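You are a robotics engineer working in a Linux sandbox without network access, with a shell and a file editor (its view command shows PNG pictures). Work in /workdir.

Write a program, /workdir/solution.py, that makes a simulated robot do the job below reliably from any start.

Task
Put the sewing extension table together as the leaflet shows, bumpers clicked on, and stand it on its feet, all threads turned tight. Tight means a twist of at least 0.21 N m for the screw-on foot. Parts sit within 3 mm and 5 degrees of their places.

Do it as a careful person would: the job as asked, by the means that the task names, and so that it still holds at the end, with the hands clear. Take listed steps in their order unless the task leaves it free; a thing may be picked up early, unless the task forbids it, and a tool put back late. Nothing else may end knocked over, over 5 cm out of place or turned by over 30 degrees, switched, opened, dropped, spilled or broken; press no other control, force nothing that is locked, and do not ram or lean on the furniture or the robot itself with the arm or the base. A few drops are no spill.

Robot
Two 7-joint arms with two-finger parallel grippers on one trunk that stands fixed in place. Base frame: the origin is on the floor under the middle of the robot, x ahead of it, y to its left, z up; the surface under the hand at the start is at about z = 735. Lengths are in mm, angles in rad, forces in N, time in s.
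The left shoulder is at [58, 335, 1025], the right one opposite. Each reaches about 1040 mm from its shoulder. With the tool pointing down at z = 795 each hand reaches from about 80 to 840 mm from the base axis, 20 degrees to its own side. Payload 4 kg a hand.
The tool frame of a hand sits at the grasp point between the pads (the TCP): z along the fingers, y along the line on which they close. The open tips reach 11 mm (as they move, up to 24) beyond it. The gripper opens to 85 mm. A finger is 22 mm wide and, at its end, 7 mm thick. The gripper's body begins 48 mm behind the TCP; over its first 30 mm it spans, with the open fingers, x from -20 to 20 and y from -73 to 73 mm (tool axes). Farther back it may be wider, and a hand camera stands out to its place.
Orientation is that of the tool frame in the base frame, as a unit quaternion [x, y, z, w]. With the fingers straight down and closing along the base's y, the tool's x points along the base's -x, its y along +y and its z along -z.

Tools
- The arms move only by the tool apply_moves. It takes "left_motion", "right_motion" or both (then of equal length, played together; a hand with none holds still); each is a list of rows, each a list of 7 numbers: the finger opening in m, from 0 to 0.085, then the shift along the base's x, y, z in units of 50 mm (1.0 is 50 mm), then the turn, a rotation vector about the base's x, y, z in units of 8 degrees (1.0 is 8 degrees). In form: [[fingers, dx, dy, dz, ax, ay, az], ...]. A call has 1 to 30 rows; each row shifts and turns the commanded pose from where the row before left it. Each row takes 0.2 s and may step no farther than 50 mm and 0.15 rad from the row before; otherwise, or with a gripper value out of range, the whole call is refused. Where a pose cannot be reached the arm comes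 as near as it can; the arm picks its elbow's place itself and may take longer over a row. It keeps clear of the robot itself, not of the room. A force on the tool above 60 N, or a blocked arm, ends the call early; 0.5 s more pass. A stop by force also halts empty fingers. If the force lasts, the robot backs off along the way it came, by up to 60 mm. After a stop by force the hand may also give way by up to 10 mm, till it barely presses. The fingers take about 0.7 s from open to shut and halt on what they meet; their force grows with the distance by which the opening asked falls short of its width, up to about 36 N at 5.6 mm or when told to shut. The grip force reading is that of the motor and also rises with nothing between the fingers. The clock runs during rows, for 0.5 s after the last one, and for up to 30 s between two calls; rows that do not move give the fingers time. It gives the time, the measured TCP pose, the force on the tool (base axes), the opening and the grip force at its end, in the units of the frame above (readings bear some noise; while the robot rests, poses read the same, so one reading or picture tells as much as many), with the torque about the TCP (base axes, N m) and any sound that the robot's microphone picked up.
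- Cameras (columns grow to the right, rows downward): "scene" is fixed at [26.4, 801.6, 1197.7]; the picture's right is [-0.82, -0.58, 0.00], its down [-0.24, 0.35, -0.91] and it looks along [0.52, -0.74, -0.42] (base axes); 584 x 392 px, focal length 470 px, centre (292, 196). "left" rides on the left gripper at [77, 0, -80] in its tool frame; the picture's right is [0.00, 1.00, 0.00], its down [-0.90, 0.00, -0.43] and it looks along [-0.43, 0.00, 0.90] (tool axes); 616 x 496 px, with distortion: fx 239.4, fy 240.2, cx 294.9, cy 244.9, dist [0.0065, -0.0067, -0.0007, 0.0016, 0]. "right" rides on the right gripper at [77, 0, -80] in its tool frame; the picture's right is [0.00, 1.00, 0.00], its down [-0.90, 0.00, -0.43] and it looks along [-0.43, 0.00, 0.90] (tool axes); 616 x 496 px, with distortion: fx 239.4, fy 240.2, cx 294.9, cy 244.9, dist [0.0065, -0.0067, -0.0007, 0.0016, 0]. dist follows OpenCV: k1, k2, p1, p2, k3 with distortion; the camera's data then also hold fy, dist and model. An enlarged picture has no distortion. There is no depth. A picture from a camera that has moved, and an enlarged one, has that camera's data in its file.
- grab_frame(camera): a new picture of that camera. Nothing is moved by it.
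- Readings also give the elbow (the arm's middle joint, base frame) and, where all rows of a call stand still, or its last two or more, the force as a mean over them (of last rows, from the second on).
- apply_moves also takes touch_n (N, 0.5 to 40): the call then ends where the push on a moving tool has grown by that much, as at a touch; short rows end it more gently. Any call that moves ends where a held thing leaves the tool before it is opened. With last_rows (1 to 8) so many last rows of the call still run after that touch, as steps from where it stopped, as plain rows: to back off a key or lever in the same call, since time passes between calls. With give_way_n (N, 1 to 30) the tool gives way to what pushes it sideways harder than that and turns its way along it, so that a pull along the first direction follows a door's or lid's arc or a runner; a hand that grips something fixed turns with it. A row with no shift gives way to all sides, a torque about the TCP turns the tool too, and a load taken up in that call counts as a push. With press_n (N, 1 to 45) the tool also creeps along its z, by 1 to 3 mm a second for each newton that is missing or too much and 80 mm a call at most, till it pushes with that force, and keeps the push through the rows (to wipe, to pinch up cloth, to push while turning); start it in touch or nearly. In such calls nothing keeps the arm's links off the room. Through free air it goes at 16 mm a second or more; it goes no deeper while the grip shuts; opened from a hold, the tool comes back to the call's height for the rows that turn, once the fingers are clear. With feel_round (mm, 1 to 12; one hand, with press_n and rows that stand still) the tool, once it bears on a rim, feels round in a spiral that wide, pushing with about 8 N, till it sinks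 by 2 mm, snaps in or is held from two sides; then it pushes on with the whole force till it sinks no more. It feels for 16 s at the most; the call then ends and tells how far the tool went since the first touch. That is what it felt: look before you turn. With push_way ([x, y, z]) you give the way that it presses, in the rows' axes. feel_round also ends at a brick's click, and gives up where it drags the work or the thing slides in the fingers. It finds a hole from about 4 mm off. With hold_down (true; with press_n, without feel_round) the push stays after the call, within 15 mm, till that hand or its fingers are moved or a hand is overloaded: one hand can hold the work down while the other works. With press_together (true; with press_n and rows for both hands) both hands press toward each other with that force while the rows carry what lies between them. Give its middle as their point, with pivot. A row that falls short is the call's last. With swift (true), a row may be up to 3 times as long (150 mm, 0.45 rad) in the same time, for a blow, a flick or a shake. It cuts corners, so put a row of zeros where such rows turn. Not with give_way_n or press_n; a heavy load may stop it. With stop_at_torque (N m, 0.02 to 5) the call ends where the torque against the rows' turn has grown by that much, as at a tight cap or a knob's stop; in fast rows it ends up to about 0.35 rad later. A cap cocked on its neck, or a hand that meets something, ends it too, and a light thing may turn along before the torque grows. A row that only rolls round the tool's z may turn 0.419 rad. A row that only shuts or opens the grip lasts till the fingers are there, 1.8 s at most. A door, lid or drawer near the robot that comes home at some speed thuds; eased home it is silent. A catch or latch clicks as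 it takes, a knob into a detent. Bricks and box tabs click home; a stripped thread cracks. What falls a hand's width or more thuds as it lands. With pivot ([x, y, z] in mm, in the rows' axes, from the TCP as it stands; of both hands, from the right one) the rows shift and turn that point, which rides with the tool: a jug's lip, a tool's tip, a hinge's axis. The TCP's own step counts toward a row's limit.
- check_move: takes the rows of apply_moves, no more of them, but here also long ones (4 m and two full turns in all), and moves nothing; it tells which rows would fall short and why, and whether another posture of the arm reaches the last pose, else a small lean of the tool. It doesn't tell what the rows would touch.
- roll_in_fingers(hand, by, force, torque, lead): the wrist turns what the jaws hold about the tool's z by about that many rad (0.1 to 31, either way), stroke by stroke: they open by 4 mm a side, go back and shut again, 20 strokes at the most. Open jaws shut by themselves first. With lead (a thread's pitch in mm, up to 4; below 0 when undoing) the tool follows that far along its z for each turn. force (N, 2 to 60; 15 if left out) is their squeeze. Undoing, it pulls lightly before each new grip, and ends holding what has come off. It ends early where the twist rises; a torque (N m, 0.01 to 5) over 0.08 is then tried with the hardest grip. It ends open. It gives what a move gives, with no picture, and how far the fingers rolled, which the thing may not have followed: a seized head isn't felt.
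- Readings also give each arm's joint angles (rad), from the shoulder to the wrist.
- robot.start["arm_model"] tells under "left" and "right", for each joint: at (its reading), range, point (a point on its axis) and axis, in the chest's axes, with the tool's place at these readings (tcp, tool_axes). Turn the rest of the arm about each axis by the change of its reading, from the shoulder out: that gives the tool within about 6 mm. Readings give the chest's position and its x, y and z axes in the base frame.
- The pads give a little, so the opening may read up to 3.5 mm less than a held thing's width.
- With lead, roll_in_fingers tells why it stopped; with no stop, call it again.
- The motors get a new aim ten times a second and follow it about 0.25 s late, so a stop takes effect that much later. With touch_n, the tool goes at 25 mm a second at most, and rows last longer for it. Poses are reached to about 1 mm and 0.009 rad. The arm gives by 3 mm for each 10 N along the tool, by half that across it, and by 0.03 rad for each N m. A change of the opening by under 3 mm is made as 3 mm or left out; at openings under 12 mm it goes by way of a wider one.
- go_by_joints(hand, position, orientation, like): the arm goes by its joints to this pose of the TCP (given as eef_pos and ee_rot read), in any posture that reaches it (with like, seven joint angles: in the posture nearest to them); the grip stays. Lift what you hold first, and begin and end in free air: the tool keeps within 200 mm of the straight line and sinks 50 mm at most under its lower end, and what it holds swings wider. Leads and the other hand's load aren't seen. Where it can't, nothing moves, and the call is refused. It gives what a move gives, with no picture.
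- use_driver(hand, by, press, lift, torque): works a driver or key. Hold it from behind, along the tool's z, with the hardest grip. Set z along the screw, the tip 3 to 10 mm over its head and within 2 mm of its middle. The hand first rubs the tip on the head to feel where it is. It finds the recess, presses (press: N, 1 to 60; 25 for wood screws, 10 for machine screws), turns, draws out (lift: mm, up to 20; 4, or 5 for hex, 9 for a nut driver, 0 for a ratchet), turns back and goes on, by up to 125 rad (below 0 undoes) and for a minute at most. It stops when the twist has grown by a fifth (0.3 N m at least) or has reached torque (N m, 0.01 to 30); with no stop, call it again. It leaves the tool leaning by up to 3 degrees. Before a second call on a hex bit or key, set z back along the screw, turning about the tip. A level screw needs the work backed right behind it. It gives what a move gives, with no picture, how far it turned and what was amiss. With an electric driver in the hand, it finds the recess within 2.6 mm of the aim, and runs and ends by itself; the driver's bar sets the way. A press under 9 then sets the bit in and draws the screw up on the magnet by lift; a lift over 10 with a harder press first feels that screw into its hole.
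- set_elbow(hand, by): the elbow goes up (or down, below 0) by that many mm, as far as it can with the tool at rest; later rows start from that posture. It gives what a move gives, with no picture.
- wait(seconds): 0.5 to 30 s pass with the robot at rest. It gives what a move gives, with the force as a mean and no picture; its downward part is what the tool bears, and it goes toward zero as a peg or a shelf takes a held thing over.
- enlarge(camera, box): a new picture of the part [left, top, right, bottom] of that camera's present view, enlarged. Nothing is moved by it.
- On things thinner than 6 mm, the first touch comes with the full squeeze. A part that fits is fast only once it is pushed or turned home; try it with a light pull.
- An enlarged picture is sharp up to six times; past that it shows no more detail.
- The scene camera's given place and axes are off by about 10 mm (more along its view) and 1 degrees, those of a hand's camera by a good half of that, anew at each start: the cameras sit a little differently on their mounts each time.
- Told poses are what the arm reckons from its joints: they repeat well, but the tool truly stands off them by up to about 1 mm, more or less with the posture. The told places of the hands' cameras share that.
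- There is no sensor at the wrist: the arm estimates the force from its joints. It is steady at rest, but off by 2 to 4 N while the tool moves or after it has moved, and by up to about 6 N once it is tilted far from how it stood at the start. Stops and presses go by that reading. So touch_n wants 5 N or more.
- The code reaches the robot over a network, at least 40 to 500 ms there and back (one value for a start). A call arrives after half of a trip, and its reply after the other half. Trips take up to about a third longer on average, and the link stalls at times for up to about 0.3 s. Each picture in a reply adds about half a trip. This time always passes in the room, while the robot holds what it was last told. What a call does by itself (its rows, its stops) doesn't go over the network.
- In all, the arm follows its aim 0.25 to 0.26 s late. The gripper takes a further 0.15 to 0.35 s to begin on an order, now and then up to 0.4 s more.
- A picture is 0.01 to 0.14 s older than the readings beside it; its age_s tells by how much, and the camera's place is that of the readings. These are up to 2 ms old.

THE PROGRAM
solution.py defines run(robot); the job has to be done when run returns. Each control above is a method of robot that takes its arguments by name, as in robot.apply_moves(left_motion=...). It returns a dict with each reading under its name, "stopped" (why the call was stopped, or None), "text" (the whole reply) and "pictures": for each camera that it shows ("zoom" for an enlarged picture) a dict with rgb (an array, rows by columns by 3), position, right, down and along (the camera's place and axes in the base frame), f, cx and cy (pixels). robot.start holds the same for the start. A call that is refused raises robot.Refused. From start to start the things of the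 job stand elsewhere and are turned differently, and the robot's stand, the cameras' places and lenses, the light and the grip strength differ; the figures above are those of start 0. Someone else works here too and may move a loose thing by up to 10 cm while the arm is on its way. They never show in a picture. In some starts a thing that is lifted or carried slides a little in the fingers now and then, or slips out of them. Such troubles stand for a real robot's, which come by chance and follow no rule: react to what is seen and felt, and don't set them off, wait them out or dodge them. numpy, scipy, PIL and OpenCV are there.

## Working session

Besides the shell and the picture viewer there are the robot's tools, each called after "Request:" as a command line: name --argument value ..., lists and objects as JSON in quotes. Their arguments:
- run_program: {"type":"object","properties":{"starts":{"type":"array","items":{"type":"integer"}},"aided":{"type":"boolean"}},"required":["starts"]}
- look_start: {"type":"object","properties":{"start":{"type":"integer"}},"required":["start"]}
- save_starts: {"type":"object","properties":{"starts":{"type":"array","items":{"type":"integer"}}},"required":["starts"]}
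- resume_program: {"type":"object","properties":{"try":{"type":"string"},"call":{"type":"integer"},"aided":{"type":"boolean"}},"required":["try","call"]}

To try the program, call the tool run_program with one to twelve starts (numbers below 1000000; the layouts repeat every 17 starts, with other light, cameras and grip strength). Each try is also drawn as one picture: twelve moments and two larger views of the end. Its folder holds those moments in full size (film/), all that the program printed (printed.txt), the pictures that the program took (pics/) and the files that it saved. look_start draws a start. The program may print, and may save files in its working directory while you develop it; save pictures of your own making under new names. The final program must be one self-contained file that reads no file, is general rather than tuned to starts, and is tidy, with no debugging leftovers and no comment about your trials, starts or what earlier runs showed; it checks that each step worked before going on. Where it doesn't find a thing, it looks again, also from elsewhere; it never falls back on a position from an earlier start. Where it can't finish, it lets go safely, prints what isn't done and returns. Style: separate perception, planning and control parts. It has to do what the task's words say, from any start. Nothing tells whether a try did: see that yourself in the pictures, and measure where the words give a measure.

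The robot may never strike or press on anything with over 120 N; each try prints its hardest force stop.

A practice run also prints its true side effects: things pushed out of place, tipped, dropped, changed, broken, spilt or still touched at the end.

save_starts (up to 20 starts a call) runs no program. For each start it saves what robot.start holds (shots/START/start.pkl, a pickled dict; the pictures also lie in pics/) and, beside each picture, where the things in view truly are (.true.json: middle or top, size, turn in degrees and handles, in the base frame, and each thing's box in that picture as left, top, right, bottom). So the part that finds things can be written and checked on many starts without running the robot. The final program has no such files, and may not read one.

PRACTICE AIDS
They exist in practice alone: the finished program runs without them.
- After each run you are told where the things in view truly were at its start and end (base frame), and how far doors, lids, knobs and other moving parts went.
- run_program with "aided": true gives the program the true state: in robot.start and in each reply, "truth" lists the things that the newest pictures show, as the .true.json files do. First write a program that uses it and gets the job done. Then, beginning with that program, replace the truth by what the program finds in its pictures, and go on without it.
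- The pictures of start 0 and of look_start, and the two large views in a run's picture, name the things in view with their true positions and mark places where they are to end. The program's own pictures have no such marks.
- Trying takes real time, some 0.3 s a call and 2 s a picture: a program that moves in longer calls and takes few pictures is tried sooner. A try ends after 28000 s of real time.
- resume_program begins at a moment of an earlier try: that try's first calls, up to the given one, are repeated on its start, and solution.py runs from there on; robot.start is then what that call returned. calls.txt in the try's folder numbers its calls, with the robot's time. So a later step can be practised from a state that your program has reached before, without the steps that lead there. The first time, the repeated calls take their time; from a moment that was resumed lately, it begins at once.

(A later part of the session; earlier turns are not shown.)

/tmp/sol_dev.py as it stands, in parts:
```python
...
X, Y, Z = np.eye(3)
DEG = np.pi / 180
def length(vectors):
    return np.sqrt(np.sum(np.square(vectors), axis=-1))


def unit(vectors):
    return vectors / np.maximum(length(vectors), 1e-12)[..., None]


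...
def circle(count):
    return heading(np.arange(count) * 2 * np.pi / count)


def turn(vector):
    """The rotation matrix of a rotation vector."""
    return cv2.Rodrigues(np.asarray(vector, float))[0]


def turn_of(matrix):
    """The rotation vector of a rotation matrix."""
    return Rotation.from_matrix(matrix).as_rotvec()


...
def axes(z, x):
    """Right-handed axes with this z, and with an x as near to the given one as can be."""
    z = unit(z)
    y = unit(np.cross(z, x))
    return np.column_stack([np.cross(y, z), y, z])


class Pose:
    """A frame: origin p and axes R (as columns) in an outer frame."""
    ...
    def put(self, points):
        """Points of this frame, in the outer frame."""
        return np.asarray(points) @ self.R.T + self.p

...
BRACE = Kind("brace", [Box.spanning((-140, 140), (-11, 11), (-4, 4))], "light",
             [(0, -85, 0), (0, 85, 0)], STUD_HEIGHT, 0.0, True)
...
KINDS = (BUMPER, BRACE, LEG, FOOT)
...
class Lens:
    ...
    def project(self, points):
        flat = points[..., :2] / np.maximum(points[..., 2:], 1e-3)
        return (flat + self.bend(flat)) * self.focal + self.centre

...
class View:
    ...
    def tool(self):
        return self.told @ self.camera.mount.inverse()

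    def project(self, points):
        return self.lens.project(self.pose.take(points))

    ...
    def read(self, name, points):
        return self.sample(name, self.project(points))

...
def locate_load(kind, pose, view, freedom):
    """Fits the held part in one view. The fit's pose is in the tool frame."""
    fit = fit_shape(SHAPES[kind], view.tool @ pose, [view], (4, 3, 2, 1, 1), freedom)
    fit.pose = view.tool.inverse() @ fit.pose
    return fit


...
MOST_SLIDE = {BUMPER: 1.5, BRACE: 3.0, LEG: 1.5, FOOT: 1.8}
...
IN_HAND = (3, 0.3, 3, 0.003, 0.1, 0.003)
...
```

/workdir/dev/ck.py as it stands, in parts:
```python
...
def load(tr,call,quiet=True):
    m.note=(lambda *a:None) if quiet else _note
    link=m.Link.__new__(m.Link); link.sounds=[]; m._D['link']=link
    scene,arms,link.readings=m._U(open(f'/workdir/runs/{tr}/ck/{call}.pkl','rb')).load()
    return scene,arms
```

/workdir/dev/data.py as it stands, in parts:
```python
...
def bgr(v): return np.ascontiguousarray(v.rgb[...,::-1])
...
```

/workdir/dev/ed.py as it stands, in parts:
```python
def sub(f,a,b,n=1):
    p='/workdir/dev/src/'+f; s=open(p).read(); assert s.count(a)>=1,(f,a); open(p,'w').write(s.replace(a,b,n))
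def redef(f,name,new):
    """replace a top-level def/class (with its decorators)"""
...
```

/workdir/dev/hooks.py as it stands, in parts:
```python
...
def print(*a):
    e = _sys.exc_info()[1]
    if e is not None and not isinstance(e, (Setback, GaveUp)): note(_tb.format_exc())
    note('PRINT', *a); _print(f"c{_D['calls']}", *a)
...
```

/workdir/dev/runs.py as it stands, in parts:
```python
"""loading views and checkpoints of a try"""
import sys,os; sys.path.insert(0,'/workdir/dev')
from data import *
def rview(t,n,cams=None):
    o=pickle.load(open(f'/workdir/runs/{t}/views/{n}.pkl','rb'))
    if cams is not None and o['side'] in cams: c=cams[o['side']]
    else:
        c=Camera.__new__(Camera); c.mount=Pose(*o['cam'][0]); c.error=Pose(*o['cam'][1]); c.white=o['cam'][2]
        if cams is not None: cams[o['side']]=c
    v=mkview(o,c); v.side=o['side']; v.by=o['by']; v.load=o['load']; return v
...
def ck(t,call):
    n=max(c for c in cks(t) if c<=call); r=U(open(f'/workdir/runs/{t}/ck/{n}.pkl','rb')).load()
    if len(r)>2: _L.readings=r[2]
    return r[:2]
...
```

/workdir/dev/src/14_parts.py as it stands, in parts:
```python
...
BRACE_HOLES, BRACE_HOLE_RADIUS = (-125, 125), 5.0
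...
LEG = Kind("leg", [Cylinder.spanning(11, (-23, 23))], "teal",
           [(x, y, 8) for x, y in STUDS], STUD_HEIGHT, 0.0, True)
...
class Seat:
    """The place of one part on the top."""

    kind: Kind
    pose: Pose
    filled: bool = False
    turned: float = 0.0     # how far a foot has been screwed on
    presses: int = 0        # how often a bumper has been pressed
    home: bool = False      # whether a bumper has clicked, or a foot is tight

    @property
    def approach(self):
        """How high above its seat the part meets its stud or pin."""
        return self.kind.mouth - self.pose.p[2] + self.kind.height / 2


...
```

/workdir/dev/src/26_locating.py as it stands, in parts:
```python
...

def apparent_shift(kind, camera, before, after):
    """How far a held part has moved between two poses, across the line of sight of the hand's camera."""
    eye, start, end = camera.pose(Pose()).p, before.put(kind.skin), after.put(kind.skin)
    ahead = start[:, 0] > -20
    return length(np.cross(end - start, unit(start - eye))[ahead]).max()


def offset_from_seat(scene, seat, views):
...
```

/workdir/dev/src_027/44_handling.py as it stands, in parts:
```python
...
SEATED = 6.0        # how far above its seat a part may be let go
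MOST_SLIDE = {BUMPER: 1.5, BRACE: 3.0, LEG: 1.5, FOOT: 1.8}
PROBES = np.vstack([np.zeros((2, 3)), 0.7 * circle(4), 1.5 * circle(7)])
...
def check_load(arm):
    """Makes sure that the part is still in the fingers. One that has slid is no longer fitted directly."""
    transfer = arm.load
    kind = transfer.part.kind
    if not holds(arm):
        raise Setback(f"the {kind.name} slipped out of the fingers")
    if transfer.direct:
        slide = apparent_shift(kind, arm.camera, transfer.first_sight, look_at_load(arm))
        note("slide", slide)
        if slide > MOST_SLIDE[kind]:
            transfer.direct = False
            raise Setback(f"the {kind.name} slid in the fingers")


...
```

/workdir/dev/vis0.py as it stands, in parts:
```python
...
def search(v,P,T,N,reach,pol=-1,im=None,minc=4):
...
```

```bash
cd /workdir && cat > /tmp/p309.py <<'EOF'
import sys; sys.path.insert(0,'/workdir/dev')
from runs import *
t='031_start309'
scene,arms=ck(t,403); cams={a.side:a.camera for a in arms}
arm=arms[1]; print(arm.camera.error.p, turn_of(arm.camera.error.R)/DEG, arms[0].camera.error.p)
g=arm.load.grip.part; print(g.p,g.x,g.z)
ims=[]
for n in (148,154):
    v=rview(t,n,cams); im=bgr(v).copy()
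    fit=locate_load(BRACE,g,v,IN_HAND); print(n,fit.pose.p,fit.pose.x,fit.match)
    im=cv2.resize(im,None,fx=2,fy=2,interpolation=cv2.INTER_CUBIC)
    for pose,col in ((g,(0,255,0)),(fit.pose,(0,0,255))):
        P=(v.tool@pose)
        for a,b in (((-140,-11,4),(140,-11,4)),((-140,11,4),(140,11,4)),((140,-11,4),(140,11,4)),((-140,-11,4),(-140,11,4))):
            pts=v.project(P.put(np.linspace(a,b,60)))
            for q in pts:
                if np.isfinite(q).all(): cv2.circle(im,tuple(int(x) for x in (q*2+0.5).round()),1,col,-1)
    ims.append(im[:, 330:870])
cv2.imwrite('/workdir/view/v.png',np.hstack(ims))
EOF
python3 /tmp/p309.py; grep -n "in hand\|slide" runs/031_start309/log.txt | cut -c1-150
```

```text
[ 5.39  2.4  -5.51] [ 0.11 -0.11 -0.32] [-6.41  1.24 -1.58]
[-30.17   0.    21.16] [ 1.  0. -0.] [-0.  0. -1.]
148 [-29.69   0.63  22.04] [1.   0.   0.01] 0.7936507936507936
154 [-31.85   0.1   19.34] [ 1.    0.   -0.02] 0.6721311475409836
12:  172  210.4 c79 v33 in hand <[-1.04  0.17 21.34] tilt [-0.   -2.75] m0.96 c5.7 n26 d2.16>
25:  307  318.4 c126 v50 in hand <[-1.56  0.04 20.92] tilt [-0.   -2.37] m1.00 c6.8 n27 d1.91>
34:  322  331.0 c136 v55 in hand <[-1.74  0.03 21.14] tilt [-0.   -2.88] m1.00 c7.6 n27 d1.95>
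35:  322  331.0 c136 v55 slide 0.11
49:  383  385.0 c159 v62 in hand <[-11.15  -0.01  20.32] tilt [-0.   -2.82] m0.97 c5.6 n30 d1.78>
57:  412  419.1 c176 v67 in hand <[-1.62 -0.04 20.43] tilt [ 0.   -1.84] m1.00 c6.4 n27 d1.86>
64:  430  434.3 c184 v71 in hand <[-1.83 -0.03 20.76] tilt [ 0.   -2.79] m1.00 c7.4 n27 d1.94>
65:  430  434.3 c184 v71 slide 0.21
77:  468  470.4 c206 v78 in hand <[-29.6   -0.18  23.03] tilt [-0.    0.37] m0.79 c14.1 n99 d1.22>
88:  591  589.6 c254 v95 in hand <[-29.61  -0.06  22.46] tilt [-0.   -0.27] m0.79 c12.9 n100 d1.22>
93:  598  595.3 c260 v98 in hand <[-29.4   -0.06  22.46] tilt [-0.   -0.44] m0.79 c12.8 n100 d1.22>
94:  598  595.3 c260 v98 slide 0.29
103:  628  639.8 c280 v104 in hand <[-31.24   0.31  22.07] tilt [ 0.01 -0.39] m0.67 c6.7 n84 d0.55>
109:  653  672.1 c296 v109 in hand <[-30.05   0.36  21.15] tilt [ 0.01 -0.91] m0.67 c10.4 n83 d0.56>
120:  742  781.6 c344 v126 in hand <[-29.02   0.34  23.33] tilt [ 0.01 -0.32] m0.81 c10.1 n102 d0.63>
131:  757  798.3 c357 v132 in hand <[-31.38   0.04  19.32] tilt [0.   1.95] m0.67 c7.4 n82 d0.67>
132:  757  798.3 c357 v132 slide 5.22
142:  828  899.2 c402 v149 in hand <[-29.7    0.63  22.11] tilt [ 0.01 -0.67] m0.78 c16.2 n98 d0.54>
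153:  842  913.7 c415 v155 in hand <[-31.83   0.09  19.32] tilt [0.   1.32] m0.66 c7.2 n81 d0.60>
154:  842  913.7 c415 v155 slide 4.29
164:  915 1012.7 c460 v172 in hand <[-30.64   0.57  22.26] tilt [ 0.01 -0.43] m0.75 c13.8 n93 d0.74>
173:  928 1024.3 c470 v177 in hand <[-32.82  -0.04  18.34] tilt [0.   1.42] m0.59 c6.5 n73 d0.61>
174:  928 1024.3 c470 v177 slide 4.90
184: 1003 1125.1 c515 v194 in hand <[-29.85   0.62  21.97] tilt [ 0.01 -0.37] m0.78 c17.8 n98 d0.51>
195: 1018 1139.4 c528 v200 in hand <[-31.81  -0.03  17.76] tilt [0.   1.77] m0.55 c5.3 n67 d0.59>
196: 1018 1139.4 c528 v200 slide 5.01
206: 1099 1243.0 c573 v217 in hand <[-30.62   0.55  22.56] tilt [ 0.01 -0.26] m0.78 c13.7 n97 d0.56>
217: 1112 1257.6 c586 v223 in hand <[-32.06   0.18  20.63] tilt [0.01 1.97] m0.59 c6.1 n72 d0.71>
218: 1112 1257.6 c586 v223 slide 3.43
228: 1187 1359.3 c631 v240 in hand <[-30.18   0.64  22.98] tilt [ 0.01 -0.19] m0.76 c16.6 n96 d0.59>
235: 1197 1368.8 c639 v244 in hand <[-33.15   0.13  18.38] tilt [0.   2.69] m0.59 c5.4 n73 d0.64>
236: 1197 1368.8 c639 v244 slide 6.41
```

View /workdir/view/v.png

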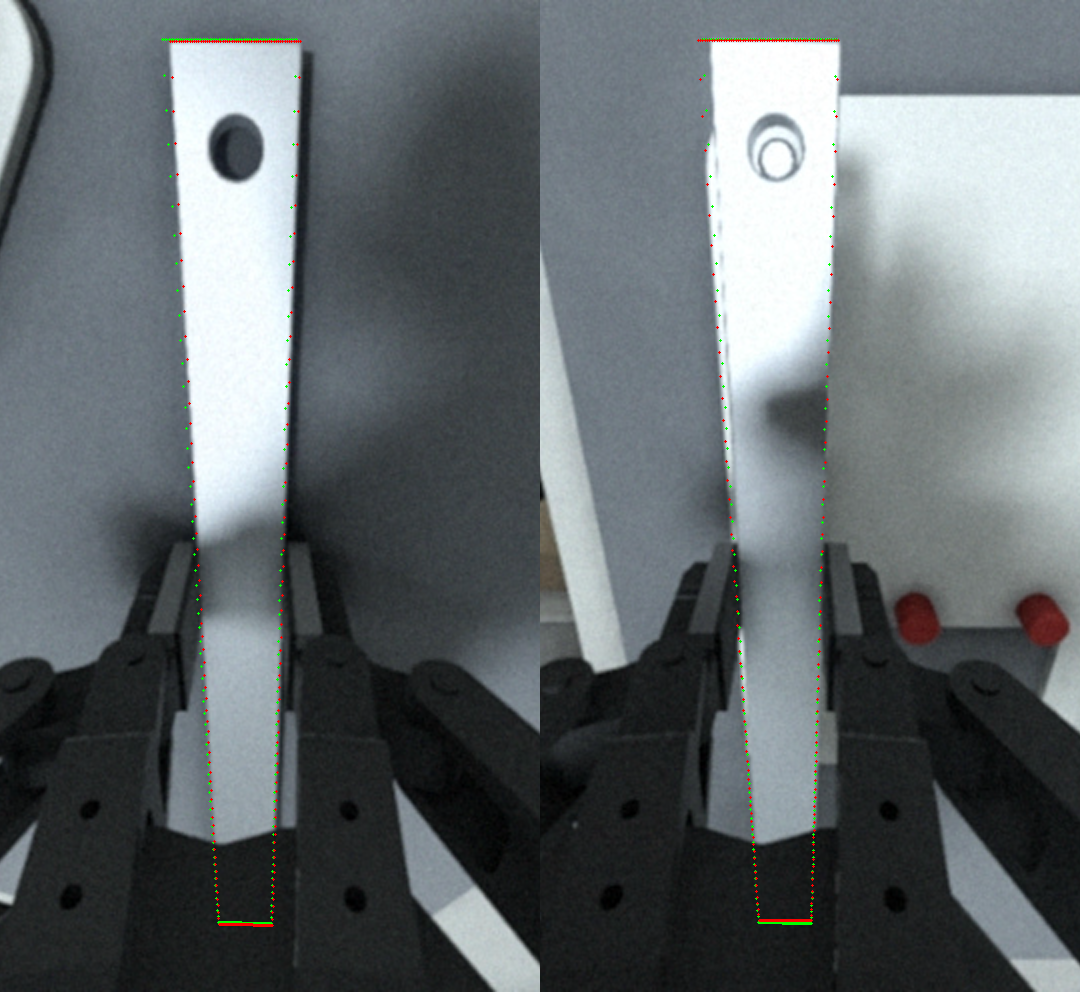

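```bash
cd /workdir && cat > /tmp/slides.py <<'EOF'
import sys,re,glob; sys.path.insert(0,'/workdir/dev')
from runs import *
eye=np.array([77,0,-80.])
def pose(l):
    m=re.search(r'in hand <\[([^\]]*)\] tilt \[([^\]]*)\] m([\d.]+)',l); p=np.array(m[1].split(),float); t=np.array(m[2].split(),float)
    return Pose(p,turn(t[1]*DEG*Y)@axes(-Z,X)),float(m[3]),t[1]
def shift(a,b,pts):
    s,e=a.put(pts),b.put(pts); return length(np.cross(e-s,unit(s-eye))).max()
rows=[]
for f in sorted(glob.glob('/workdir/runs/0[23]*/log.txt')):
    L=open(f).read().split('\n'); kind=None; first=None
    for i,l in enumerate(L):
        m=re.search(r'plan_next \w+ (\w+)',l)
        if m: kind=m[1]
        if ' in hand ' in l and ' taken ' in L[i-1]: first=pose(l)
        if ' slide ' in l and first:
            now=pose(L[i-1]); val=float(l.split()[-1])
            nxt=next((x for x in L[i+1:i+30] if 'PRINT' in x or 'slip on' in x),'')
            rows.append((kind,f.split('/')[3],l.split()[2],val,first,now,nxt[28:110]))
for k in ('bumper','brace','leg','foot'):
    v=np.array([r[3] for r in rows if r[0]==k]); print(k,len(v),np.percentile(v,[50,90,95,99]).round(2),(v>MOST_SLIDE[{x.name:x for x in KINDS}[k]]).sum())
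for r in rows:
    if r[0]=='brace':
        a,b=r[4][0],r[5][0]
        e=shift(a,b,np.array([[125,0,4.]]))
        if r[3]>2 or e>0.7: print(r[1],r[2],r[3],'hole',round(e,2),'dp',(b.p-a.p).round(1),'dtilt',round(r[5][2]-r[4][2],1),'m',r[4][1],r[5][1],r[6])
print()
for r in rows:
    if r[0]!='brace' and r[3]>MOST_SLIDE[{x.name:x for x in KINDS}[r[0]]]:
        a,b=r[4][0],r[5][0]; print(r[0],r[1],r[2],r[3],'dp',(b.p-a.p).round(1),'dtilt',round(r[5][2]-r[4][2],1),'m',r[4][1],r[5][1])
EOF
python3 /tmp/slides.py; grep -n "def _fmt" -A14 dev/hooks.py
```

```text
bumper 82 [0.14 0.3  0.59 2.22] 3
brace 88 [1.08 2.4  3.99 5.37] 6
leg 164 [0.12 0.29 0.67 4.78] 7
foot 163 [0.68 1.31 2.   3.96] 9
021_start42 c247 2.59 hole 2.04 dp [-0.  -0.1  1.6] dtilt -0.8 m 1.0 0.99 on [ 0.91 -0.68  0.31] [ 0.3 -1.7  3.9]
021_start49 c199 2.56 hole 0.35 dp [0.8 0.1 2.9] dtilt 0.4 m 0.78 0.82 n [ 0.68 -0.66  0.1 ] [0.1 0.6 4. ]
021_start52 c263 1.77 hole 0.78 dp [ 0.  -0.4  1.4] dtilt 3.3 m 0.78 0.63  Trying again: the brace did not go on.
023_start56 c145 2.26 hole 0.39 dp [ 1.1 -0.1  1.5] dtilt -1.1 m 0.78 0.73 n [ 0.63 -0.29 -0.03] [3.1 1.6 7.3]
023_start57 c152 2.34 hole 0.18 dp [ 0.2 -0.   3.5] dtilt 1.9 m 0.75 0.72 n [0.2  0.09 1.22] [-1.1  1.5  8.2]
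023_start61 c157 2.53 hole 0.65 dp [ 1.3 -0.2  1.6] dtilt -1.2 m 0.77 0.78 n [ 0.99  0.24 -0.38] [ 0.  -0.4  2. ]
023_start62 c228 2.05 hole 0.46 dp [-0.  -0.1  2.9] dtilt 3.9 m 0.77 0.85 n [-0.39  0.22  2.13] [ 0.6 -0.4  0.4]
023_start69 c184 2.14 hole 0.27 dp [ 0.9 -0.1  1.6] dtilt -1.0 m 0.79 0.78 n [-0.08 -0.67  0.06] [-1.3 -1.6  2.1]
030_start306 c440 1.75 hole 0.77 dp [ 0.  -0.2  2.3] dtilt -0.8 m 1.0 0.91 on [-1.21  0.14  4.8 ] [0.4 0.5 0.9]
030_start306 c452 1.91 hole 0.75 dp [ 0.1 -0.2  2.4] dtilt -0.9 m 1.0 0.92 on [-1.21  0.14  4.8 ] [0.4 0.5 0.9]
031_start309 c357 5.22 hole 0.91 dp [-2.4 -0.3 -4. ] dtilt 2.3 m 0.81 0.67  Trying again: the brace slid in the fingers.
031_start309 c415 4.29 hole 1.08 dp [-2.1 -0.5 -2.8] dtilt 2.0 m 0.78 0.66  Trying again: the brace slid in the fingers.
031_start309 c470 4.9 hole 1.09 dp [-2.2 -0.6 -3.9] dtilt 1.8 m 0.75 0.59  Trying again: the brace slid in the fingers.
031_start309 c528 5.01 hole 0.79 dp [-2.  -0.6 -4.2] dtilt 2.1 m 0.78 0.55  Trying again: the brace slid in the fingers.
031_start309 c586 3.43 hole 0.57 dp [-1.4 -0.4 -1.9] dtilt 2.2 m 0.78 0.59  Trying again: the brace slid in the fingers.
031_start309 c639 6.41 hole 1.41 dp [-3.  -0.5 -4.6] dtilt 2.9 m 0.76 0.59  Trying again: the brace slid in the fingers.
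031_start316 c380 1.64 hole 1.12 dp [-0.  -0.1  1.5] dtilt -0.5 m 0.9 0.98 on [-0.47  0.13 -0.02] [0.  0.4 0.5]

bumper 021_start52 c110 1.72 dp [ 0.6 -0.   1.4] dtilt -1.9 m 0.96 1.0
bumper 023_start51 c114 2.3 dp [ 3.3 -0.  -1.1] dtilt 2.7 m 1.0 0.54
foot 023_start51 c503 3.86 dp [3.1 0.  1.7] dtilt -1.6 m 0.83 0.72
foot 023_start61 c514 2.03 dp [-0.8 -0.  -1.8] dtilt -1.1 m 0.82 0.73
foot 023_start61 c703 4.13 dp [ 1.9 -0.1  2.7] dtilt -3.9 m 0.97 0.91
foot 023_start65 c599 2.31 dp [ 2.3 -0.   0.6] dtilt 0.7 m 0.78 0.88
leg 029_start208 c480 3.97 dp [ 2.  -0.1  2.4] dtilt -2.1 m 1.0 1.0
foot 029_start208 c654 5.13 dp [5.9 0.  0. ] dtilt -0.1 m 0.88 0.52
leg 030_start300 c478 4.99 dp [ 2.4 -0.1  3.3] dtilt -2.5 m 1.0 1.0
foot 030_start300 c947 2.27 dp [ 3.4  0.  -1.3] dtilt -1.0 m 0.85 0.69
foot 030_start304 c625 2.93 dp [-1.1  0.   5. ] dtilt -1.6 m 0.86 0.85
foot 030_start305 c1005 2.55 dp [ 3.5  0.1 -1.5] dtilt -3.0 m 0.64 0.36
leg 030_start307 c512 2.39 dp [ 1.3 -0.1  1.5] dtilt 1.0 m 1.0 1.0
leg 031_start308 c487 3.99 dp [ 2.1 -0.   2.1] dtilt -2.3 m 1.0 1.0
bumper 031_start315 c133 2.2 dp [-0.9  0.  -1.9] dtilt 1.6 m 0.96 1.0
leg 031_start316 c469 2.77 dp [ 1.5 -0.1  2. ] dtilt 0.8 m 1.0 0.74
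foot 031_start316 c999 2.06 dp [-1.2  0.  -1.6] dtilt -0.5 m 0.86 0.88
leg 031_start319 c446 4.66 dp [1.9 0.1 3.3] dtilt -2.3 m 0.97 1.0
leg 031_start323 c426 5.66 dp [ 1.6 -0.2  3.3] dtilt -5.2 m 0.65 1.0
5:def _fmt(x):
6-    if isinstance(x, Fit): return f'<{x.pose.p} tilt {turn_of(axes(x.pose.z*np.sign(x.pose.z[2]),X))[:2]/DEG} m{x.match:.2f} c{x.contrast:.1f} n{x.count} d{x.doubt:.2f}>'
7-    if isinstance(x, Pose): return f'P{x.p} z{x.z} yaw {np.arctan2(x.x[1],x.x[0])/DEG:.2f}'
8-    if isinstance(x, (float, np.floating)): return f'{x:.2f}'
9-    return str(x)
10-def note(*a):
11-    t = _D['link'].readings.get('t', 0) if _D['link'] else 0
12-    with open('log.txt', 'a') as f: f.write(f"{_time.time()-_D['t0']:5.0f} {t:6.1f} c{_D['calls']} v{len(_D['views'])} " + ' '.join(map(_fmt, a)) + '\n')
13-_print = print
14-def print(*a):
15-    e = _sys.exc_info()[1]
16-    if e is not None and not isinstance(e, (Setback, GaveUp)): note(_tb.format_exc())
17-    note('PRINT', *a); _print(f"c{_D['calls']}", *a)
18-_call = Link.call
19-def _hcall(self, name, **k):
```

```bash
cd /workdir && cat dev/src/22_fitting.py
```

```text
# ======================================================================================
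# Perception: fitting shapes to the edges in pictures
# ======================================================================================

FREE, FIXED = 1e3, 1e-6
PROPPED = (5, 5, 5, 0.3, 0.3, FIXED)
ON_A_FLOOR = (FREE, FREE, FIXED, FIXED, FIXED, 1)
LEAST_CONTRAST = {"light": 0.04, "dark": 0.08, "red": 0.1, "teal": 0.07}


def straight_edges(corners, step, trim):
    """Points and outward normals round an anticlockwise polygon, its corners left out."""
    corners = np.column_stack([corners, np.zeros(len(corners))])
    points, outward = [], []
    for a, b in zip(corners, np.roll(corners, -1, axis=0)):
        run = spread(trim, length(b - a) - trim, step)
        points += list(a + run[:, None] * unit(b - a))
        outward += [np.cross(unit(b - a), Z)] * len(run)
    return np.array(points), np.array(outward)


def rectangle(x, y):
    return [(-x, -y), (x, -y), (x, y), (-x, y)]


@dataclass
class Slab:
    """A flat shape, known by the outline of the face that is turned to the camera."""

    points: np.ndarray
    outward: np.ndarray
    faces: tuple
    tint: str
    signed: bool        # whether it always has more of its tint than what lies round it
    with_walls: bool    # whether edges count that have their wall in view

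    def edges(self, eye):
        """Points on the edges that show from the eye, their directions and outward normals."""
        return self.on_face(eye, self.with_walls | (np.sum((eye - self.points) * self.outward, axis=1) < 0))

    def on_face(self, eye, keep):
        face = max(self.faces) if eye[2] > np.mean(self.faces) else min(self.faces)
        return self.points[keep] + face * Z, np.cross(Z, self.outward[keep]), self.outward[keep]


class NearEdges(Slab):
    """The edges of a flat shape's face that have their wall in view, but only just."""

    def edges(self, eye):
        wall = np.ptp(self.faces) * np.sum(unit(eye - self.points) * self.outward, axis=1)
        return self.on_face(eye, (0 < wall) & (wall < 2.5))


@dataclass
class Turned:
    """A round shape made of cylinders on one axis, known by its silhouette. The first also shows against the rest."""

    solids: list
    tint: str
    signed: bool = True

    def edges(self, eye):
        found, ring = [], circle(40)
        for solid in self.solids:
            radius, _, half = solid.half
            pieces = []
            for end in (-1, 1):
                rim = solid.pose.p + radius * ring + end * half * Z
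                wall_shows = np.sum((eye - rim) * ring, axis=1) > 0
                keep = wall_shows != (end * (eye - rim)[:, 2] > 0)
                pieces.append(np.stack([rim, np.cross(Z, ring), ring + end * Z], axis=1)[keep])
            if length(level(eye)) > radius:
                aside = np.arccos(radius / length(level(eye)))
                count = int(2 * half * length(level(unit(eye))) / 2)
                heights = (np.arange(count) + 0.5) * 2 * half / max(count, 1) - half
                for normal in heading(np.arctan2(eye[1], eye[0]) + np.array([-aside, aside])):
                    side = solid.pose.p + radius * normal + heights[:, None] * Z
                    pieces.append(np.stack(np.broadcast_arrays(side, Z, normal), axis=1))
            pieces = np.vstack(pieces)
            others = [other for other in self.solids if other is not solid]
            depth = 1 if solid is self.solids[0] else 2
            found.append(pieces[~hidden(others, eye, eye + depth * (pieces[:, 0] - eye), 0)])
        return np.vstack(found).transpose(1, 0, 2)


def brace_shape():
    points, outward = straight_edges(rectangle(140, 11), 4, 3)
    holes = [x * X + BRACE_HOLE_RADIUS * circle(16) for x in BRACE_HOLES]
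    return Slab(np.vstack([points] + holes), np.vstack([outward] + [-circle(16)] * 2), (-4, 4), "light", False, True)


TOP_OUTLINE = [(-150, -110), (150, -110), (150, -45), (50, -45), (50, 45), (150, 45), (150, 110), (-150, 110)]
TOP_SHAPE = Slab(*straight_edges(TOP_OUTLINE, 4, 16), (-PLATE, 0), "light", True, False)
BOARD_SHAPE = Slab(*straight_edges(rectangle(*BOARD_HALF), 10, 8), (-BOARD_THICKNESS, 0), "dark", True, False)
SHAPES = {kind: brace_shape() if kind is BRACE else Turned(kind.solids, kind.tint) for kind in KINDS}


@dataclass
class Sightings:
    """Edges that were found in one view: each is a plane through the camera's centre."""

    view: View
    points: np.ndarray      # on the shape, in its frame
    planes: np.ndarray      # normals, in the camera's frame
    contrast: np.ndarray    # in units of the least that counts
    grain: np.ndarray
    sought: int
    swells: bool            # whether blur may have made the whole outline a pixel wider or narrower
    play: float = 0.0       # how far the edges may truly lie from where the shape has them

    def misses(self, pose):
        misses = np.sum(self.view.pose.take(pose.put(self.points)) * self.planes, axis=1)
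        if self.swells and len(misses):
            misses -= np.clip(np.mean(np.percentile(misses, (25, 50, 75))), -self.grain, self.grain)
        return misses


def sight_edges(shape, pose, view, reach, screens):
    """Looks for the shape's edges within `reach` of where its pose puts them."""
    eye = view.pose.p
    local, along, outward = shape.edges(pose.take(eye))
    points = pose.put(local)
    if len(points) == 0:
        return None
    shows = view.sees(points)
    shows[shows] = ~hidden(screens, eye, points[shows] + 2 * unit(eye - points[shows]), 1.0)
    if shows.sum() < 5:
        return None
    local, points, along, outward = local[shows], points[shows], along[shows] @ pose.R.T, outward[shows] @ pose.R.T
    pixels, grain = view.project(points), view.grain(points)
    tangent = unit(view.project(points + 0.1 * along) - pixels)
    normal = tangent[:, ::-1] * (1, -1)
    normal *= np.sign(np.sum((view.project(points + 0.1 * outward) - pixels) * normal, axis=1))[:, None]

    step, counts = np.maximum(reach / grain / 8, 0.6), np.arange(-13, 14)
    width = np.clip(1 / grain, 1, 4)[:, None, None] * np.array([-1, -0.5, 0, 0.5, 1])
    grid = (pixels[:, None, None] + normal[:, None, None] * (step[:, None] * counts)[..., None, None]
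            + tangent[:, None, None] * width[..., None])
    profile = view.sample(shape.tint, grid).mean(axis=-1)
    slope = -5 * ndimage.gaussian_filter1d(profile, 1.4, axis=1, order=1)[:, 2:-2]
    slope = slope if shape.signed else abs(slope)
    before, here, after, counts = slope[:, :-2], slope[:, 1:-1], slope[:, 2:], counts[3:-3]
    nearness = np.exp(-(counts * step[:, None] / np.maximum(reach / grain, 2)[:, None]) ** 2)
    merit = np.sqrt(np.maximum(here, 0)) * nearness * (here >= before) * (here > after)
    best = np.arange(len(merit)), merit.argmax(axis=1)
    before, here, after = before[best], here[best], after[best]
    offset = counts[best[1]] + 0.5 * (before - after) / np.minimum(before - 2 * here + after, -1e-9)
    good = (merit[best] > 0) & (here > LEAST_CONTRAST[shape.tint])
    found = (pixels + normal * (offset * step)[:, None])[good]
    planes = unit(np.cross(view.lens.rays(found), view.lens.rays(found + normal[good, ::-1] * (1, -1))))
    contrast = here[good] / LEAST_CONTRAST[shape.tint]
    return Sightings(view, local[good], planes, contrast, grain[good], len(points), isinstance(shape, Turned))


class Assembly:
    """The top in a given attitude, known by its outline and by the legs and bumpers that are on it."""

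    PLAY = {LEG: 0.7, BUMPER: 0.3}

    def __init__(self, scene, attitude):
        parts = scene.fitted()
        upper = placed(scene.upper_solids(), attitude)
        self.pieces = [(TOP_SHAPE, attitude, upper, 0.0), (NearEdges(**vars(TOP_SHAPE)), attitude, upper, 0.3)]
        for part in parts:
            if part.kind in self.PLAY:
                others = TOP_SOLIDS + [solid for other in parts if other is not part for solid in other.solids()]
                self.pieces.append((SHAPES[part.kind], attitude @ part.pose, placed(others, attitude),
                                    self.PLAY[part.kind]))

    def sight(self, pose, view, reach, screens):
        for shape, place, others, play in self.pieces:
            found = sight_edges(shape, pose @ place, view, reach, list(screens) + placed(others, pose))
            if found:
                found.points, found.play = place.put(found.points), play
                yield found


def sight(shape, pose, views, reach, screens):
    if isinstance(shape, Assembly):
        return [found for view in views for found in shape.sight(pose, view, reach, screens)]
    return [found for found in (sight_edges(shape, pose, view, reach, screens) for view in views) if found]


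@dataclass
class Fit:
    pose: Pose
    match: float = 0.0      # the share of the edges in view that were found where the pose puts them
    contrast: float = 0.0   # their mean contrast, in units of the least that counts
    count: int = 0
    doubt: float = FREE     # how loosely the edges pin down the shape's middle


def fit_shape(shape, guess, views, reaches, freedom, screens=(), camera=None):
    """Moves a shape from a guess until its edges lie on those in the pictures.

    `freedom` is how far it may shift and turn along its own axes. A camera that is given has its
    mounting error fitted too.
    """
    stiffness = np.diag(np.r_[freedom, [8, 8, 8, 0.03, 0.03, 0.03] if camera else []] ** -2.0)
    change = np.r_[np.zeros(6), np.r_[camera.error.p, turn_of(camera.error.R)] if camera else []]
    pose = guess
    for reach in reaches:
        sightings = sight(shape, pose, views, reach, screens)
        if not sightings:
            return Fit(pose)
        for _ in range(3):
            normal, pull = stiffness.copy(), -stiffness @ change
            for s in sightings:
                eye, points, misses = s.view.pose, pose.put(s.points), s.misses(pose)
                planes = s.planes @ eye.R.T
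                slopes = [planes @ guess.R, np.cross(points - pose.p, planes) @ guess.R]
                if camera:
                    slopes += [-s.planes, -np.cross(eye.take(points), s.planes)]
                slopes = np.hstack(slopes)
                weights = 0.1 / (np.maximum(reach / 5, 0.08 + 0.25 * s.grain + s.play) ** 2 + misses ** 2)
                normal += slopes.T @ (slopes * weights[:, None])
                pull -= slopes.T @ (weights * misses)
            change += np.linalg.solve(normal, pull)
            pose = guess @ Pose(change[:3], turn(change[3:6]))
            if camera:
                camera.error = Pose(change[6:9], turn(change[9:]))
    near = [abs(s.misses(pose)) < 0.45 + 0.5 * s.grain + s.play for s in sightings]
    count, sought = sum(n.sum() for n in near), sum(s.sought for s in sightings)
    contrast = sum(np.sqrt(s.contrast[n]).sum() for s, n in zip(sightings, near))
    doubt = np.sqrt(np.linalg.eigvalsh(np.linalg.inv(normal)[:3, :3]).max())
    return Fit(pose, count / sought, (contrast / sought) ** 2, int(count), doubt)
```

```bash
cd /workdir && python3 - <<'EOF'
import sys; sys.path.insert(0,'dev')
from ed import *
redef('26_locating.py','apparent_shift','''
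def apparent_shift(kind, camera, before, after):
    """How far a held part, or a brace's front hole, has moved across the line of sight of the hand's camera."""
    points = max(BRACE_HOLES) * X[None] if kind is BRACE else kind.skin
    eye, start, end = camera.pose(Pose()).p, before.put(points), after.put(points)
    return length(np.cross(end - start, unit(start - eye))).max()
''')
sub('44_handling.py','BRACE: 3.0, LEG: 1.5','BRACE: 2.5, LEG: 1.5')
sub('44_handling.py','''        if slide > MOST_SLIDE[kind]:
            transfer.direct = False
''','''        if slide > MOST_SLIDE[kind] * max(1, transfer.seat.slides):     # one that keeps sliding is felt on instead
            transfer.direct, transfer.seat.slides = False, transfer.seat.slides + 1
''')
sub('14_parts.py','''    presses: int = 0 ''','''    slides: int = 0         # how often a part has slid in the fingers on its way here
    presses: int = 0 ''')
EOF
cat > dev/seg.sh <<'EOF'
#!/bin/bash
# seg.sh TRY from to [width]
awk -v a=$2 -v b=$3 '{ for(i=1;i<=NF;i++) if ($i ~ /^c[0-9]+$/) { c=substr($i,2)+0; if (c>=a && c<=b) print; break } }' /workdir/runs/$1/log.txt | cut -c7-${4:-200} | grep -v " closed_end\| ends \["
EOF
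chmod +x dev/seg.sh; echo 308; dev/seg.sh 031_start308 168 184; echo 314; dev/seg.sh 031_start314 835 955 | grep -v "line up"
```

```text
308
 390.1 c169 v64   stopped apply_moves stopped in row 9 (right hand): the force on the tool changed by as much as was asked; the commanded pose now l
 393.1 c170 v64   text heard: snap
 393.1 c170 v64 press 25 [0.6  0.6  0.59] [-6.  -4.3 24.6]
 394.8 c172 v65 top <[430.7  -50.61 749.05] tilt [-0. -0.] m1.00 c17.7 n244 d0.30> [ 0.07 -0.25 -0.06] 0.00
 394.8 c173 v66 seat bumper <[458.71 -88.71 755.27] tilt [-0.03 -0.01] m1.00 c7.6 n46 d0.94> [ 0.09  0.02 -1.78]
 394.8 c173 v66 CHECKPOINT xx..........
 394.8 c173 v66 plan_next right brace P[587.03  -6.14 747.14] z[-0.04  0.    1.  ] yaw -90.54 direct [  0. -85.   4.] tool P[587.31  23.86 768.64] z[ 0.  0. -1.] yaw 89.46 slack 8.0
 406.2 c180 v69 examine P[587.47  -5.9  746.68] z[0. 0. 1.] yaw -90.56 moved [ 0.44  0.24 -0.45]
 413.5 c182 v69   stopped apply_moves stopped in row 7 (right hand): the force on the tool changed by as much as was asked; the commanded pose now l
 413.5 c182 v69 PRINT Trying again: the fingers met something on their way to the brace.
314
1614.9 c835 v298 top <[460.83  42.67 750.62] tilt [-0. -0.] m0.99 c10.1 n379 d0.34> [ 0.44 -0.11  0.23] -0.12
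1614.9 c836 v299 seat foot <[335.86 -42.3  818.59] tilt [-0.   -0.01] m0.83 c4.6 n40 d0.75> [-0.07  0.04  4.98]
1614.9 c836 v299 CHECKPOINT xxooooooo..o
1614.9 c836 v299 plan_next right foot P[ 537.03 -268.64  753.92] z[0. 0. 1.] yaw 0.00 direct [-125.   85.   63.] tool P[ 537.03 -268.64  770.59] z[ 0.  0. -1.] yaw 105.00 slack 8.0
1628.2 c844 v302 examine P[ 536.84 -268.41  753.47] z[-0.  0.  1.] yaw 0.00 moved [-0.19  0.24 -0.46]
1637.5 c848 v303 taken [0.17 0.22 0.26] 28.50
1637.5 c849 v304 in hand <[-1.31  0.1  19.74] tilt [-0.   -0.15] m0.91 c6.9 n30 d1.22>
1640.1 c850 v304 CHECKPOINT xxooooooo..o
1644.8 c852 v305 top <[462.11  42.51 749.04] tilt [-0.  0.] m0.97 c11.1 n301 d0.20> [ 1.27 -0.16 -0.85] -0.04
1647.2 c854 v306 top <[461.76  42.68 748.91] tilt [-0.  0.] m0.97 c10.4 n215 d0.22> [-0.34  0.17 -0.13] 0.00
1648.2 c856 v307 top <[461.7   42.72 748.95] tilt [0. 0.] m0.96 c10.2 n213 d0.22> [-0.06  0.03  0.05] -0.01
1649.5 c858 v308 top <[461.8   42.54 748.98] tilt [-0.  0.] m0.97 c10.6 n216 d0.22> [ 0.1  -0.17  0.02] -0.01
1649.5 c859 v309 in hand <[ 0.5   0.01 17.17] tilt [-0.   -1.47] m0.74 c10.0 n23 d1.52>
1649.5 c859 v309 slide 0.64
1652.3 c860 v309   stopped apply_moves stopped in row 8 (right hand): the force on the tool changed by as much as was asked; the commanded pose now l
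1652.3 c860 v309 probe [0. 0. 0.] 0.61 [-0.44  0.69 -0.61]
1652.3 c860 v309 slip on [-0.44  0.69  7.39] [0.1 0.5 1. ]
1663.8 c864 v309 start thread 5.81 [ 0.  -0.3  0.2]
1666.0 c867 v310 top <[461.73  42.86 748.85] tilt [-0. -0.] m1.00 c14.7 n241 d0.33> [-0.07  0.32 -0.13] 0.13
1666.0 c868 v311 seat foot <[586.92 -42.05 816.97] tilt [ 0.01 -0.02] m0.71 c8.9 n34 d0.72> [-0.12  0.01  5.12]
1666.0 c868 v311 CHECKPOINT xxoooooooo.o
1666.0 c868 v311 plan_next right foot P[ 315.32 -334.96  743.09] z[0. 0. 1.] yaw 0.00 shift [125. -85.  63.] tool P[ 314.24 -337.57  761.52] z[-0.1  -0.24 -0.97] yaw -112.50 slack 8.0
1679.8 c874 v314 examine P[ 315.11 -335.47  743.52] z[-0.  0.  1.] yaw 0.00 moved [-0.21 -0.51  0.42]
1695.0 c878 v315 taken [-0.19  0.43 -0.32] 28.90
1695.0 c879 v316 in hand <[-8.24  0.05 17.13] tilt [ -0.   -19.07] m0.91 c8.8 n30 d1.75>
1697.6 c880 v316 CHECKPOINT xxoooooooo.o
1706.4 c882 v316   stopped apply_moves stopped in row 13 (right hand): the force on the tool changed by as much as was asked; the commanded pose now 
1710.2 c884 v316 CHECKPOINT xxoooooooo.o
1710.2 c884 v316 plan_next right foot P[ 431.8  -251.09  752.47] z[-0.  0.  1.] yaw 90.37 direct [125. -85.  63.] tool P[ 431.8  -251.09  769.14] z[ 0.  0. -1.] yaw -105.00 slack 8.0
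1715.3 c890 v319 examine P[ 432.13 -251.04  752.26] z[0. 0. 1.] yaw -0.00 moved [ 0.34  0.06 -0.22]
1724.3 c894 v320 taken [ 0.03  0.58 -0.13] 28.90
1724.3 c895 v321 in hand <[-0.69 -0.01 17.88] tilt [ 0.   -0.07] m0.80 c3.7 n28 d1.25>
1726.1 c896 v321 CHECKPOINT xxoooooooo.o
1741.5 c898 v322 top <[462.22  42.69 749.3 ] tilt [-0. -0.] m1.00 c10.2 n341 d0.35> [ 0.49 -0.17  0.6 ] 0.03
1743.8 c899 v322 PRINT Trying again: the foot met something above its seat.
1748.3 c902 v322 CHECKPOINT xxoooooooo.o
1749.4 c904 v323 top <[458.1   42.38 749.22] tilt [ 0. -0.] m0.99 c10.4 n344 d0.35> [-4.12 -0.31 -0.08] 0.81
1751.8 c905 v323 PRINT Trying again: the foot met something above its seat.
1756.4 c908 v323 CHECKPOINT xxoooooooo.o
1764.1 c910 v323   stopped apply_moves stopped in row 7 (right hand): the force on the tool changed by as much as was asked; the commanded pose now l
1809.5 c939 v335 top <[453.51  42.44 749.8 ] tilt [0. 0.] m0.99 c12.3 n2594 d0.16> [-4.59  0.06  0.58] 0.75
1809.5 c939 v335 list_loose_parts foot[ 482. -201.  753.]
1809.5 c939 v335 CHECKPOINT xxoooooooo.o
1809.5 c939 v335 plan_next right foot P[ 482.11 -201.33  753.08] z[0. 0. 1.] yaw 0.00 direct [125. -85.  63.] tool P[ 482.11 -201.33  769.75] z[ 0.  0. -1.] yaw 105.00 slack 8.0
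1820.5 c945 v338 examine P[ 481.84 -200.89  753.11] z[-0.    0.01  1.  ] yaw 0.00 moved [-0.27  0.45  0.03]
1829.2 c949 v339 taken [ 0.4  -0.44  0.1 ] 0.00
1830.6 c950 v339 PRINT Trying again: the fingers missed the foot.
```

```bash
cd /workdir && sed -n '896,912p;945,951p' runs/031_start314/calls.txt | cut -c1-260; sed -n 18,75p dev/hooks.py; cat dev/src/40_arms.py
```

```text
896 1741.6 s grab_frame
897 1743.8 s apply_moves
898 1745.9 s wait
899 1747.1 s apply_moves
900 1748.3 s apply_moves
901 1749.4 s apply_moves
902 1749.6 s grab_frame
903 1751.8 s apply_moves
904 1754.2 s wait
905 1755.4 s apply_moves
906 1756.4 s apply_moves
907 1759.2 s go_by_joints
908 1764.1 s apply_moves
909 1765.4 s apply_moves
910 1766.9 s apply_moves
911 1771.1 s go_by_joints
912 1772.7 s go_by_joints
945 1827.4 s apply_moves
946 1827.5 s grab_frame
947 1829.2 s apply_moves
948 1830.6 s apply_moves
949 1832.8 s wait
950 1834.0 s apply_moves
951 1835.0 s apply_moves
_call = Link.call
def _hcall(self, name, **k):
    _D['link'] = self
    _D['calls'] += 1
    r = _call(self, name, **k)
    if r.get('stopped'): note('  stopped', name, r['stopped'][:110])
    tx = r.get('text', '')
    for line in tx.split('\n'):
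        if 'heard' in line or 'short' in line: note('  text', line[:200])
    return r
Link.call = _hcall
_look = Arm.look
def _hlook(self, *a):
    v = _look(self, *a); c = self.camera
    _os.makedirs('views', exist_ok=True)
    pickle.dump(dict(rgb=cv2.imencode('.jpg', v.rgb, [cv2.IMWRITE_JPEG_QUALITY, 97, cv2.IMWRITE_JPEG_SAMPLING_FACTOR, cv2.IMWRITE_JPEG_SAMPLING_FACTOR_444])[1], lens=vars(v.lens), told=(v.told.p, v.told.R), opening=v.opening, side=self.side,
                     other=(v.other_hand[0].p, v.other_hand[0].R, v.other_hand[1]), cam=((c.mount.p, c.mount.R), (c.error.p, c.error.R), c.white), by=_sys._getframe(1).f_code.co_name,
                     load=self.load and (self.load.part.kind.name, self.load.grip.part.p, self.load.grip.part.R)), open(f"views/{len(_D['views'])}.pkl", 'wb'))
    _D['views'].append(0)
    return v
Arm.look = _hlook
class _P(pickle.Pickler):
    def persistent_id(s, o):
        if isinstance(o, Kind): return 'K' + o.name
        if isinstance(o, Link): return 'L'
        if isinstance(o, type) and globals().get(o.__name__) is o: return 'C' + o.__name__
class _U(pickle.Unpickler):
    def persistent_load(s, i):
        if i == 'L': return _D['link']
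        return globals()[i[1:]] if i[0] == 'C' else {k.name: k for k in KINDS}[i[1:]]
def checkpoint(scene, arms):
    _os.makedirs('ck', exist_ok=True)
    _P(open(f"ck/{_D['calls']}.pkl", 'wb')).dump((scene, arms, {k: v for k, v in _D["link"].readings.items() if k != "pictures"}))
    note('CHECKPOINT', ''.join('x' if s.home else 'o' if s.filled else '.' for s in scene.seats))
def _wrap(name, show):
    f = globals()[name]
    def g(*a, **k):
        r = f(*a, **k); note(name, *show(r, *a)); return r
    globals()[name] = g
def _tr(t): return ['None'] if t is None else [t.arm.side, t.part.kind.name, t.part.pose, 'direct' if t.direct else 'shift', t.seat.pose.p, 'tool', t.grip.tool, f'slack {t.grip.slack}']
_wrap('plan_next', lambda r, *a: _tr(r))
_wrap('examine', lambda r, s, p, v: [r, 'moved', None if r is None else r.p - p.pose.p])
_wrap('closed_end', lambda r, *a: [r])
_wrap('calibrate', lambda r, c, *a: [r, c.error.p, turn_of(c.error.R) / DEG])
_wrap('list_loose_parts', lambda r, s, v: [f'{p.kind.name}{p.pose.p.round()}' for p in s.loose])
_wrap('find_leaflet', lambda r, *a: [r and r.pose, r and r.half])
MOST_SETBACKS = 12
def tru(arm):
    if not _D.get('aided'): return ''
    r=_call(arm.link,'grab_frame',camera=arm.side); out=[]; _D['calls'] += 1
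    for t in r.get('truth') or []:
        c=t['centre']
        if 'foot' in t['name'] and length(level(np.array(c,float)-arm.pose.p))<30: out.append(f"foot {c} {t['yaw']}")
        if 'table top' in t['name']: out.append(f"top {c[:2]} {t['yaw']}")
    return ' '.join(out)
_run = run
def run(robot):
    _D['aided'] = 'truth' in robot.start
# ======================================================================================
# Control: the arms
# ======================================================================================

SHIFT_UNIT, TURN_UNIT, MOST_ROWS = 50.0, 8 * DEG, 30
TOUCH = 8.0


class Link:
    """The robot's calls, its newest readings and what it has heard."""

    def __init__(self, robot):
        self.robot, self.readings, self.sounds = robot, robot.start, []

    def call(self, name, **arguments):
        try:
            reply = getattr(self.robot, name)(**arguments)
        except self.robot.Refused as refusal:
            raise Refusal(f"the robot refused {name}: {refusal}") from None
        if "left_eef_pos" in reply:
            self.readings = reply
        self.sounds += [line for line in reply["text"].splitlines() if line.startswith("heard")]
        return reply


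class Arm:
    """One arm with its hand and camera."""

    def __init__(self, link, side):
        self.link, self.side, self.other = link, side, None
        self.chain = Chain(link.readings, side)
        self.camera = Camera(link.readings["pictures"][side], self.pose)
        self.asked_opening = min(self.opening, FULLY_OPEN)
        self.load = None    # the transfer under way

    def reading(self, name):
        return np.array(self.link.readings[f"{self.side}_{name}"], float)

    @property
    def pose(self):
        return Pose(self.reading("eef_pos"), Rotation.from_quat(self.reading("ee_rot")).as_matrix())

    @property
    def joints(self):
        return self.reading("joint angles")

    @property
    def opening(self):
        return float(self.reading("opening"))

    def skin(self):
        """Points on the hand and its load, in the tool frame."""
        points = hand_skin(self.opening)
        return points if self.load is None else np.vstack([points, self.load.grip.part.put(self.load.part.kind.skin)])

    def row(self, shift=np.zeros(3), vector=np.zeros(3)):
        return [self.asked_opening / 1000, *map(float, shift / SHIFT_UNIT), *map(float, vector / TURN_UNIT)]

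    def rows(self, start, end, pace=40.0, turn_pace=0.1):
        shift, vector = end.p - start.p, turn_of(end.R @ start.R.T)
        count = int(max(length(shift) / pace, length(vector) / turn_pace)) + 1
        return [self.row(shift / count, vector / count)] * count

    def play(self, rows, **options):
        """Runs rows of motion. Gives the reason if they were stopped."""
        for first in range(0, len(rows), MOST_ROWS):
            motion = {f"{self.side}_motion": rows[first:first + MOST_ROWS]}
            stopped = self.link.call("apply_moves", **motion, **options)["stopped"]
            if stopped:
                return stopped
        return None

    def move(self, pose, pace=40.0, **options):
        """Goes straight to a pose."""
        return self.play(self.rows(self.pose, pose, pace), **options)

    def shift(self, shift, pace=40.0, **options):
        return self.move(self.pose.shifted(shift), pace, **options)

    def set_fingers(self, opening):
        opening = float(np.clip(opening, 0, FULLY_OPEN))
        if opening != self.asked_opening:
            self.asked_opening = opening
            self.play([self.row()])

    def swing_to(self, joints, pose=None):
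        """Goes by the joints to a posture, or else straight to its pose. Gives the reason if it was stopped."""
        pose = pose or self.chain.forward(joints)[0]
        try:
            return self.link.call("go_by_joints", hand=self.side, position=pose.p.tolist(), like=joints.tolist(),
                                  orientation=Rotation.from_matrix(pose.R).as_quat().tolist())["stopped"]
        except Refusal:
            note("REFUSED", self.joints, joints)
            if abs(joints - self.joints).max() < 0.3:
                return self.move(pose)
            return self.swing_to((self.joints + joints) / 2) or self.swing_to(joints, pose)

    def look(self, point=None, radius=None):
        """A picture: the whole view, or an enlargement of a ball about a point."""
        if point is None:
            picture = self.link.call("grab_frame", camera=self.side)["pictures"][self.side]
            self.camera.note(picture, self.pose)
        else:
            lens, seen = self.camera.lens, self.camera.pose(self.pose).take(point)
            ring = lens.project(seen + radius * circle(8) @ axes(seen, X).T)
            half = np.clip(np.ptp(ring, axis=0) / 2, lens.size / 12, lens.size / 2)
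            centre = np.clip(ring.mean(axis=0), half, lens.size - half)
            box = [*map(float, centre - half), *map(float, centre + half)]
            picture = self.link.call("enlarge", camera=self.side, box=box)["pictures"]["zoom"]
        return View(picture, self.camera, self.opening, (self.other.pose, self.other.opening))


def make_arms(robot):
    link = Link(robot)
    left, right = Arm(link, "left"), Arm(link, "right")
    left.other, right.other = right, left
    return left, right


def rise(scene, arm):
    above = carry_pose(scene, arm.pose, arm.skin())
    if above.p[2] > arm.pose.p[2] + 15:
        arm.move(above, pace=25)


def travel(scene, arm, pose):
    """Takes the tool through free air to a pose at or above carrying height."""
    goal = arm.chain.reach(pose)
    if goal is None:
        raise Setback(f"the {arm.side} hand cannot reach there")
    route = Router(scene, arm).route(arm.joints, goal)
    if route is None:
        raise Setback(f"no free way for the {arm.side} hand")
    for joints in route:
        stopped = arm.swing_to(joints, pose if joints is goal else None)
        if stopped:
            raise Setback(f"the {arm.side} hand was stopped on its way: {stopped}")


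def park(scene, arm):
    pose = park_pose(scene, arm)
    if length(arm.pose.p - pose.p) > 20:
        rise(scene, arm)
        travel(scene, arm, pose)


def get_ready(scene, arm, opening):
    """Takes the other hand out of the way, lifts this one and sets its fingers."""
    park(scene, arm.other)
    rise(scene, arm)
    arm.set_fingers(opening)
```

```bash
cd /workdir && python3 dev/runs.py 031_start314 3 0.9 320 321 322 335 337 338
```

```text
(no output)
```

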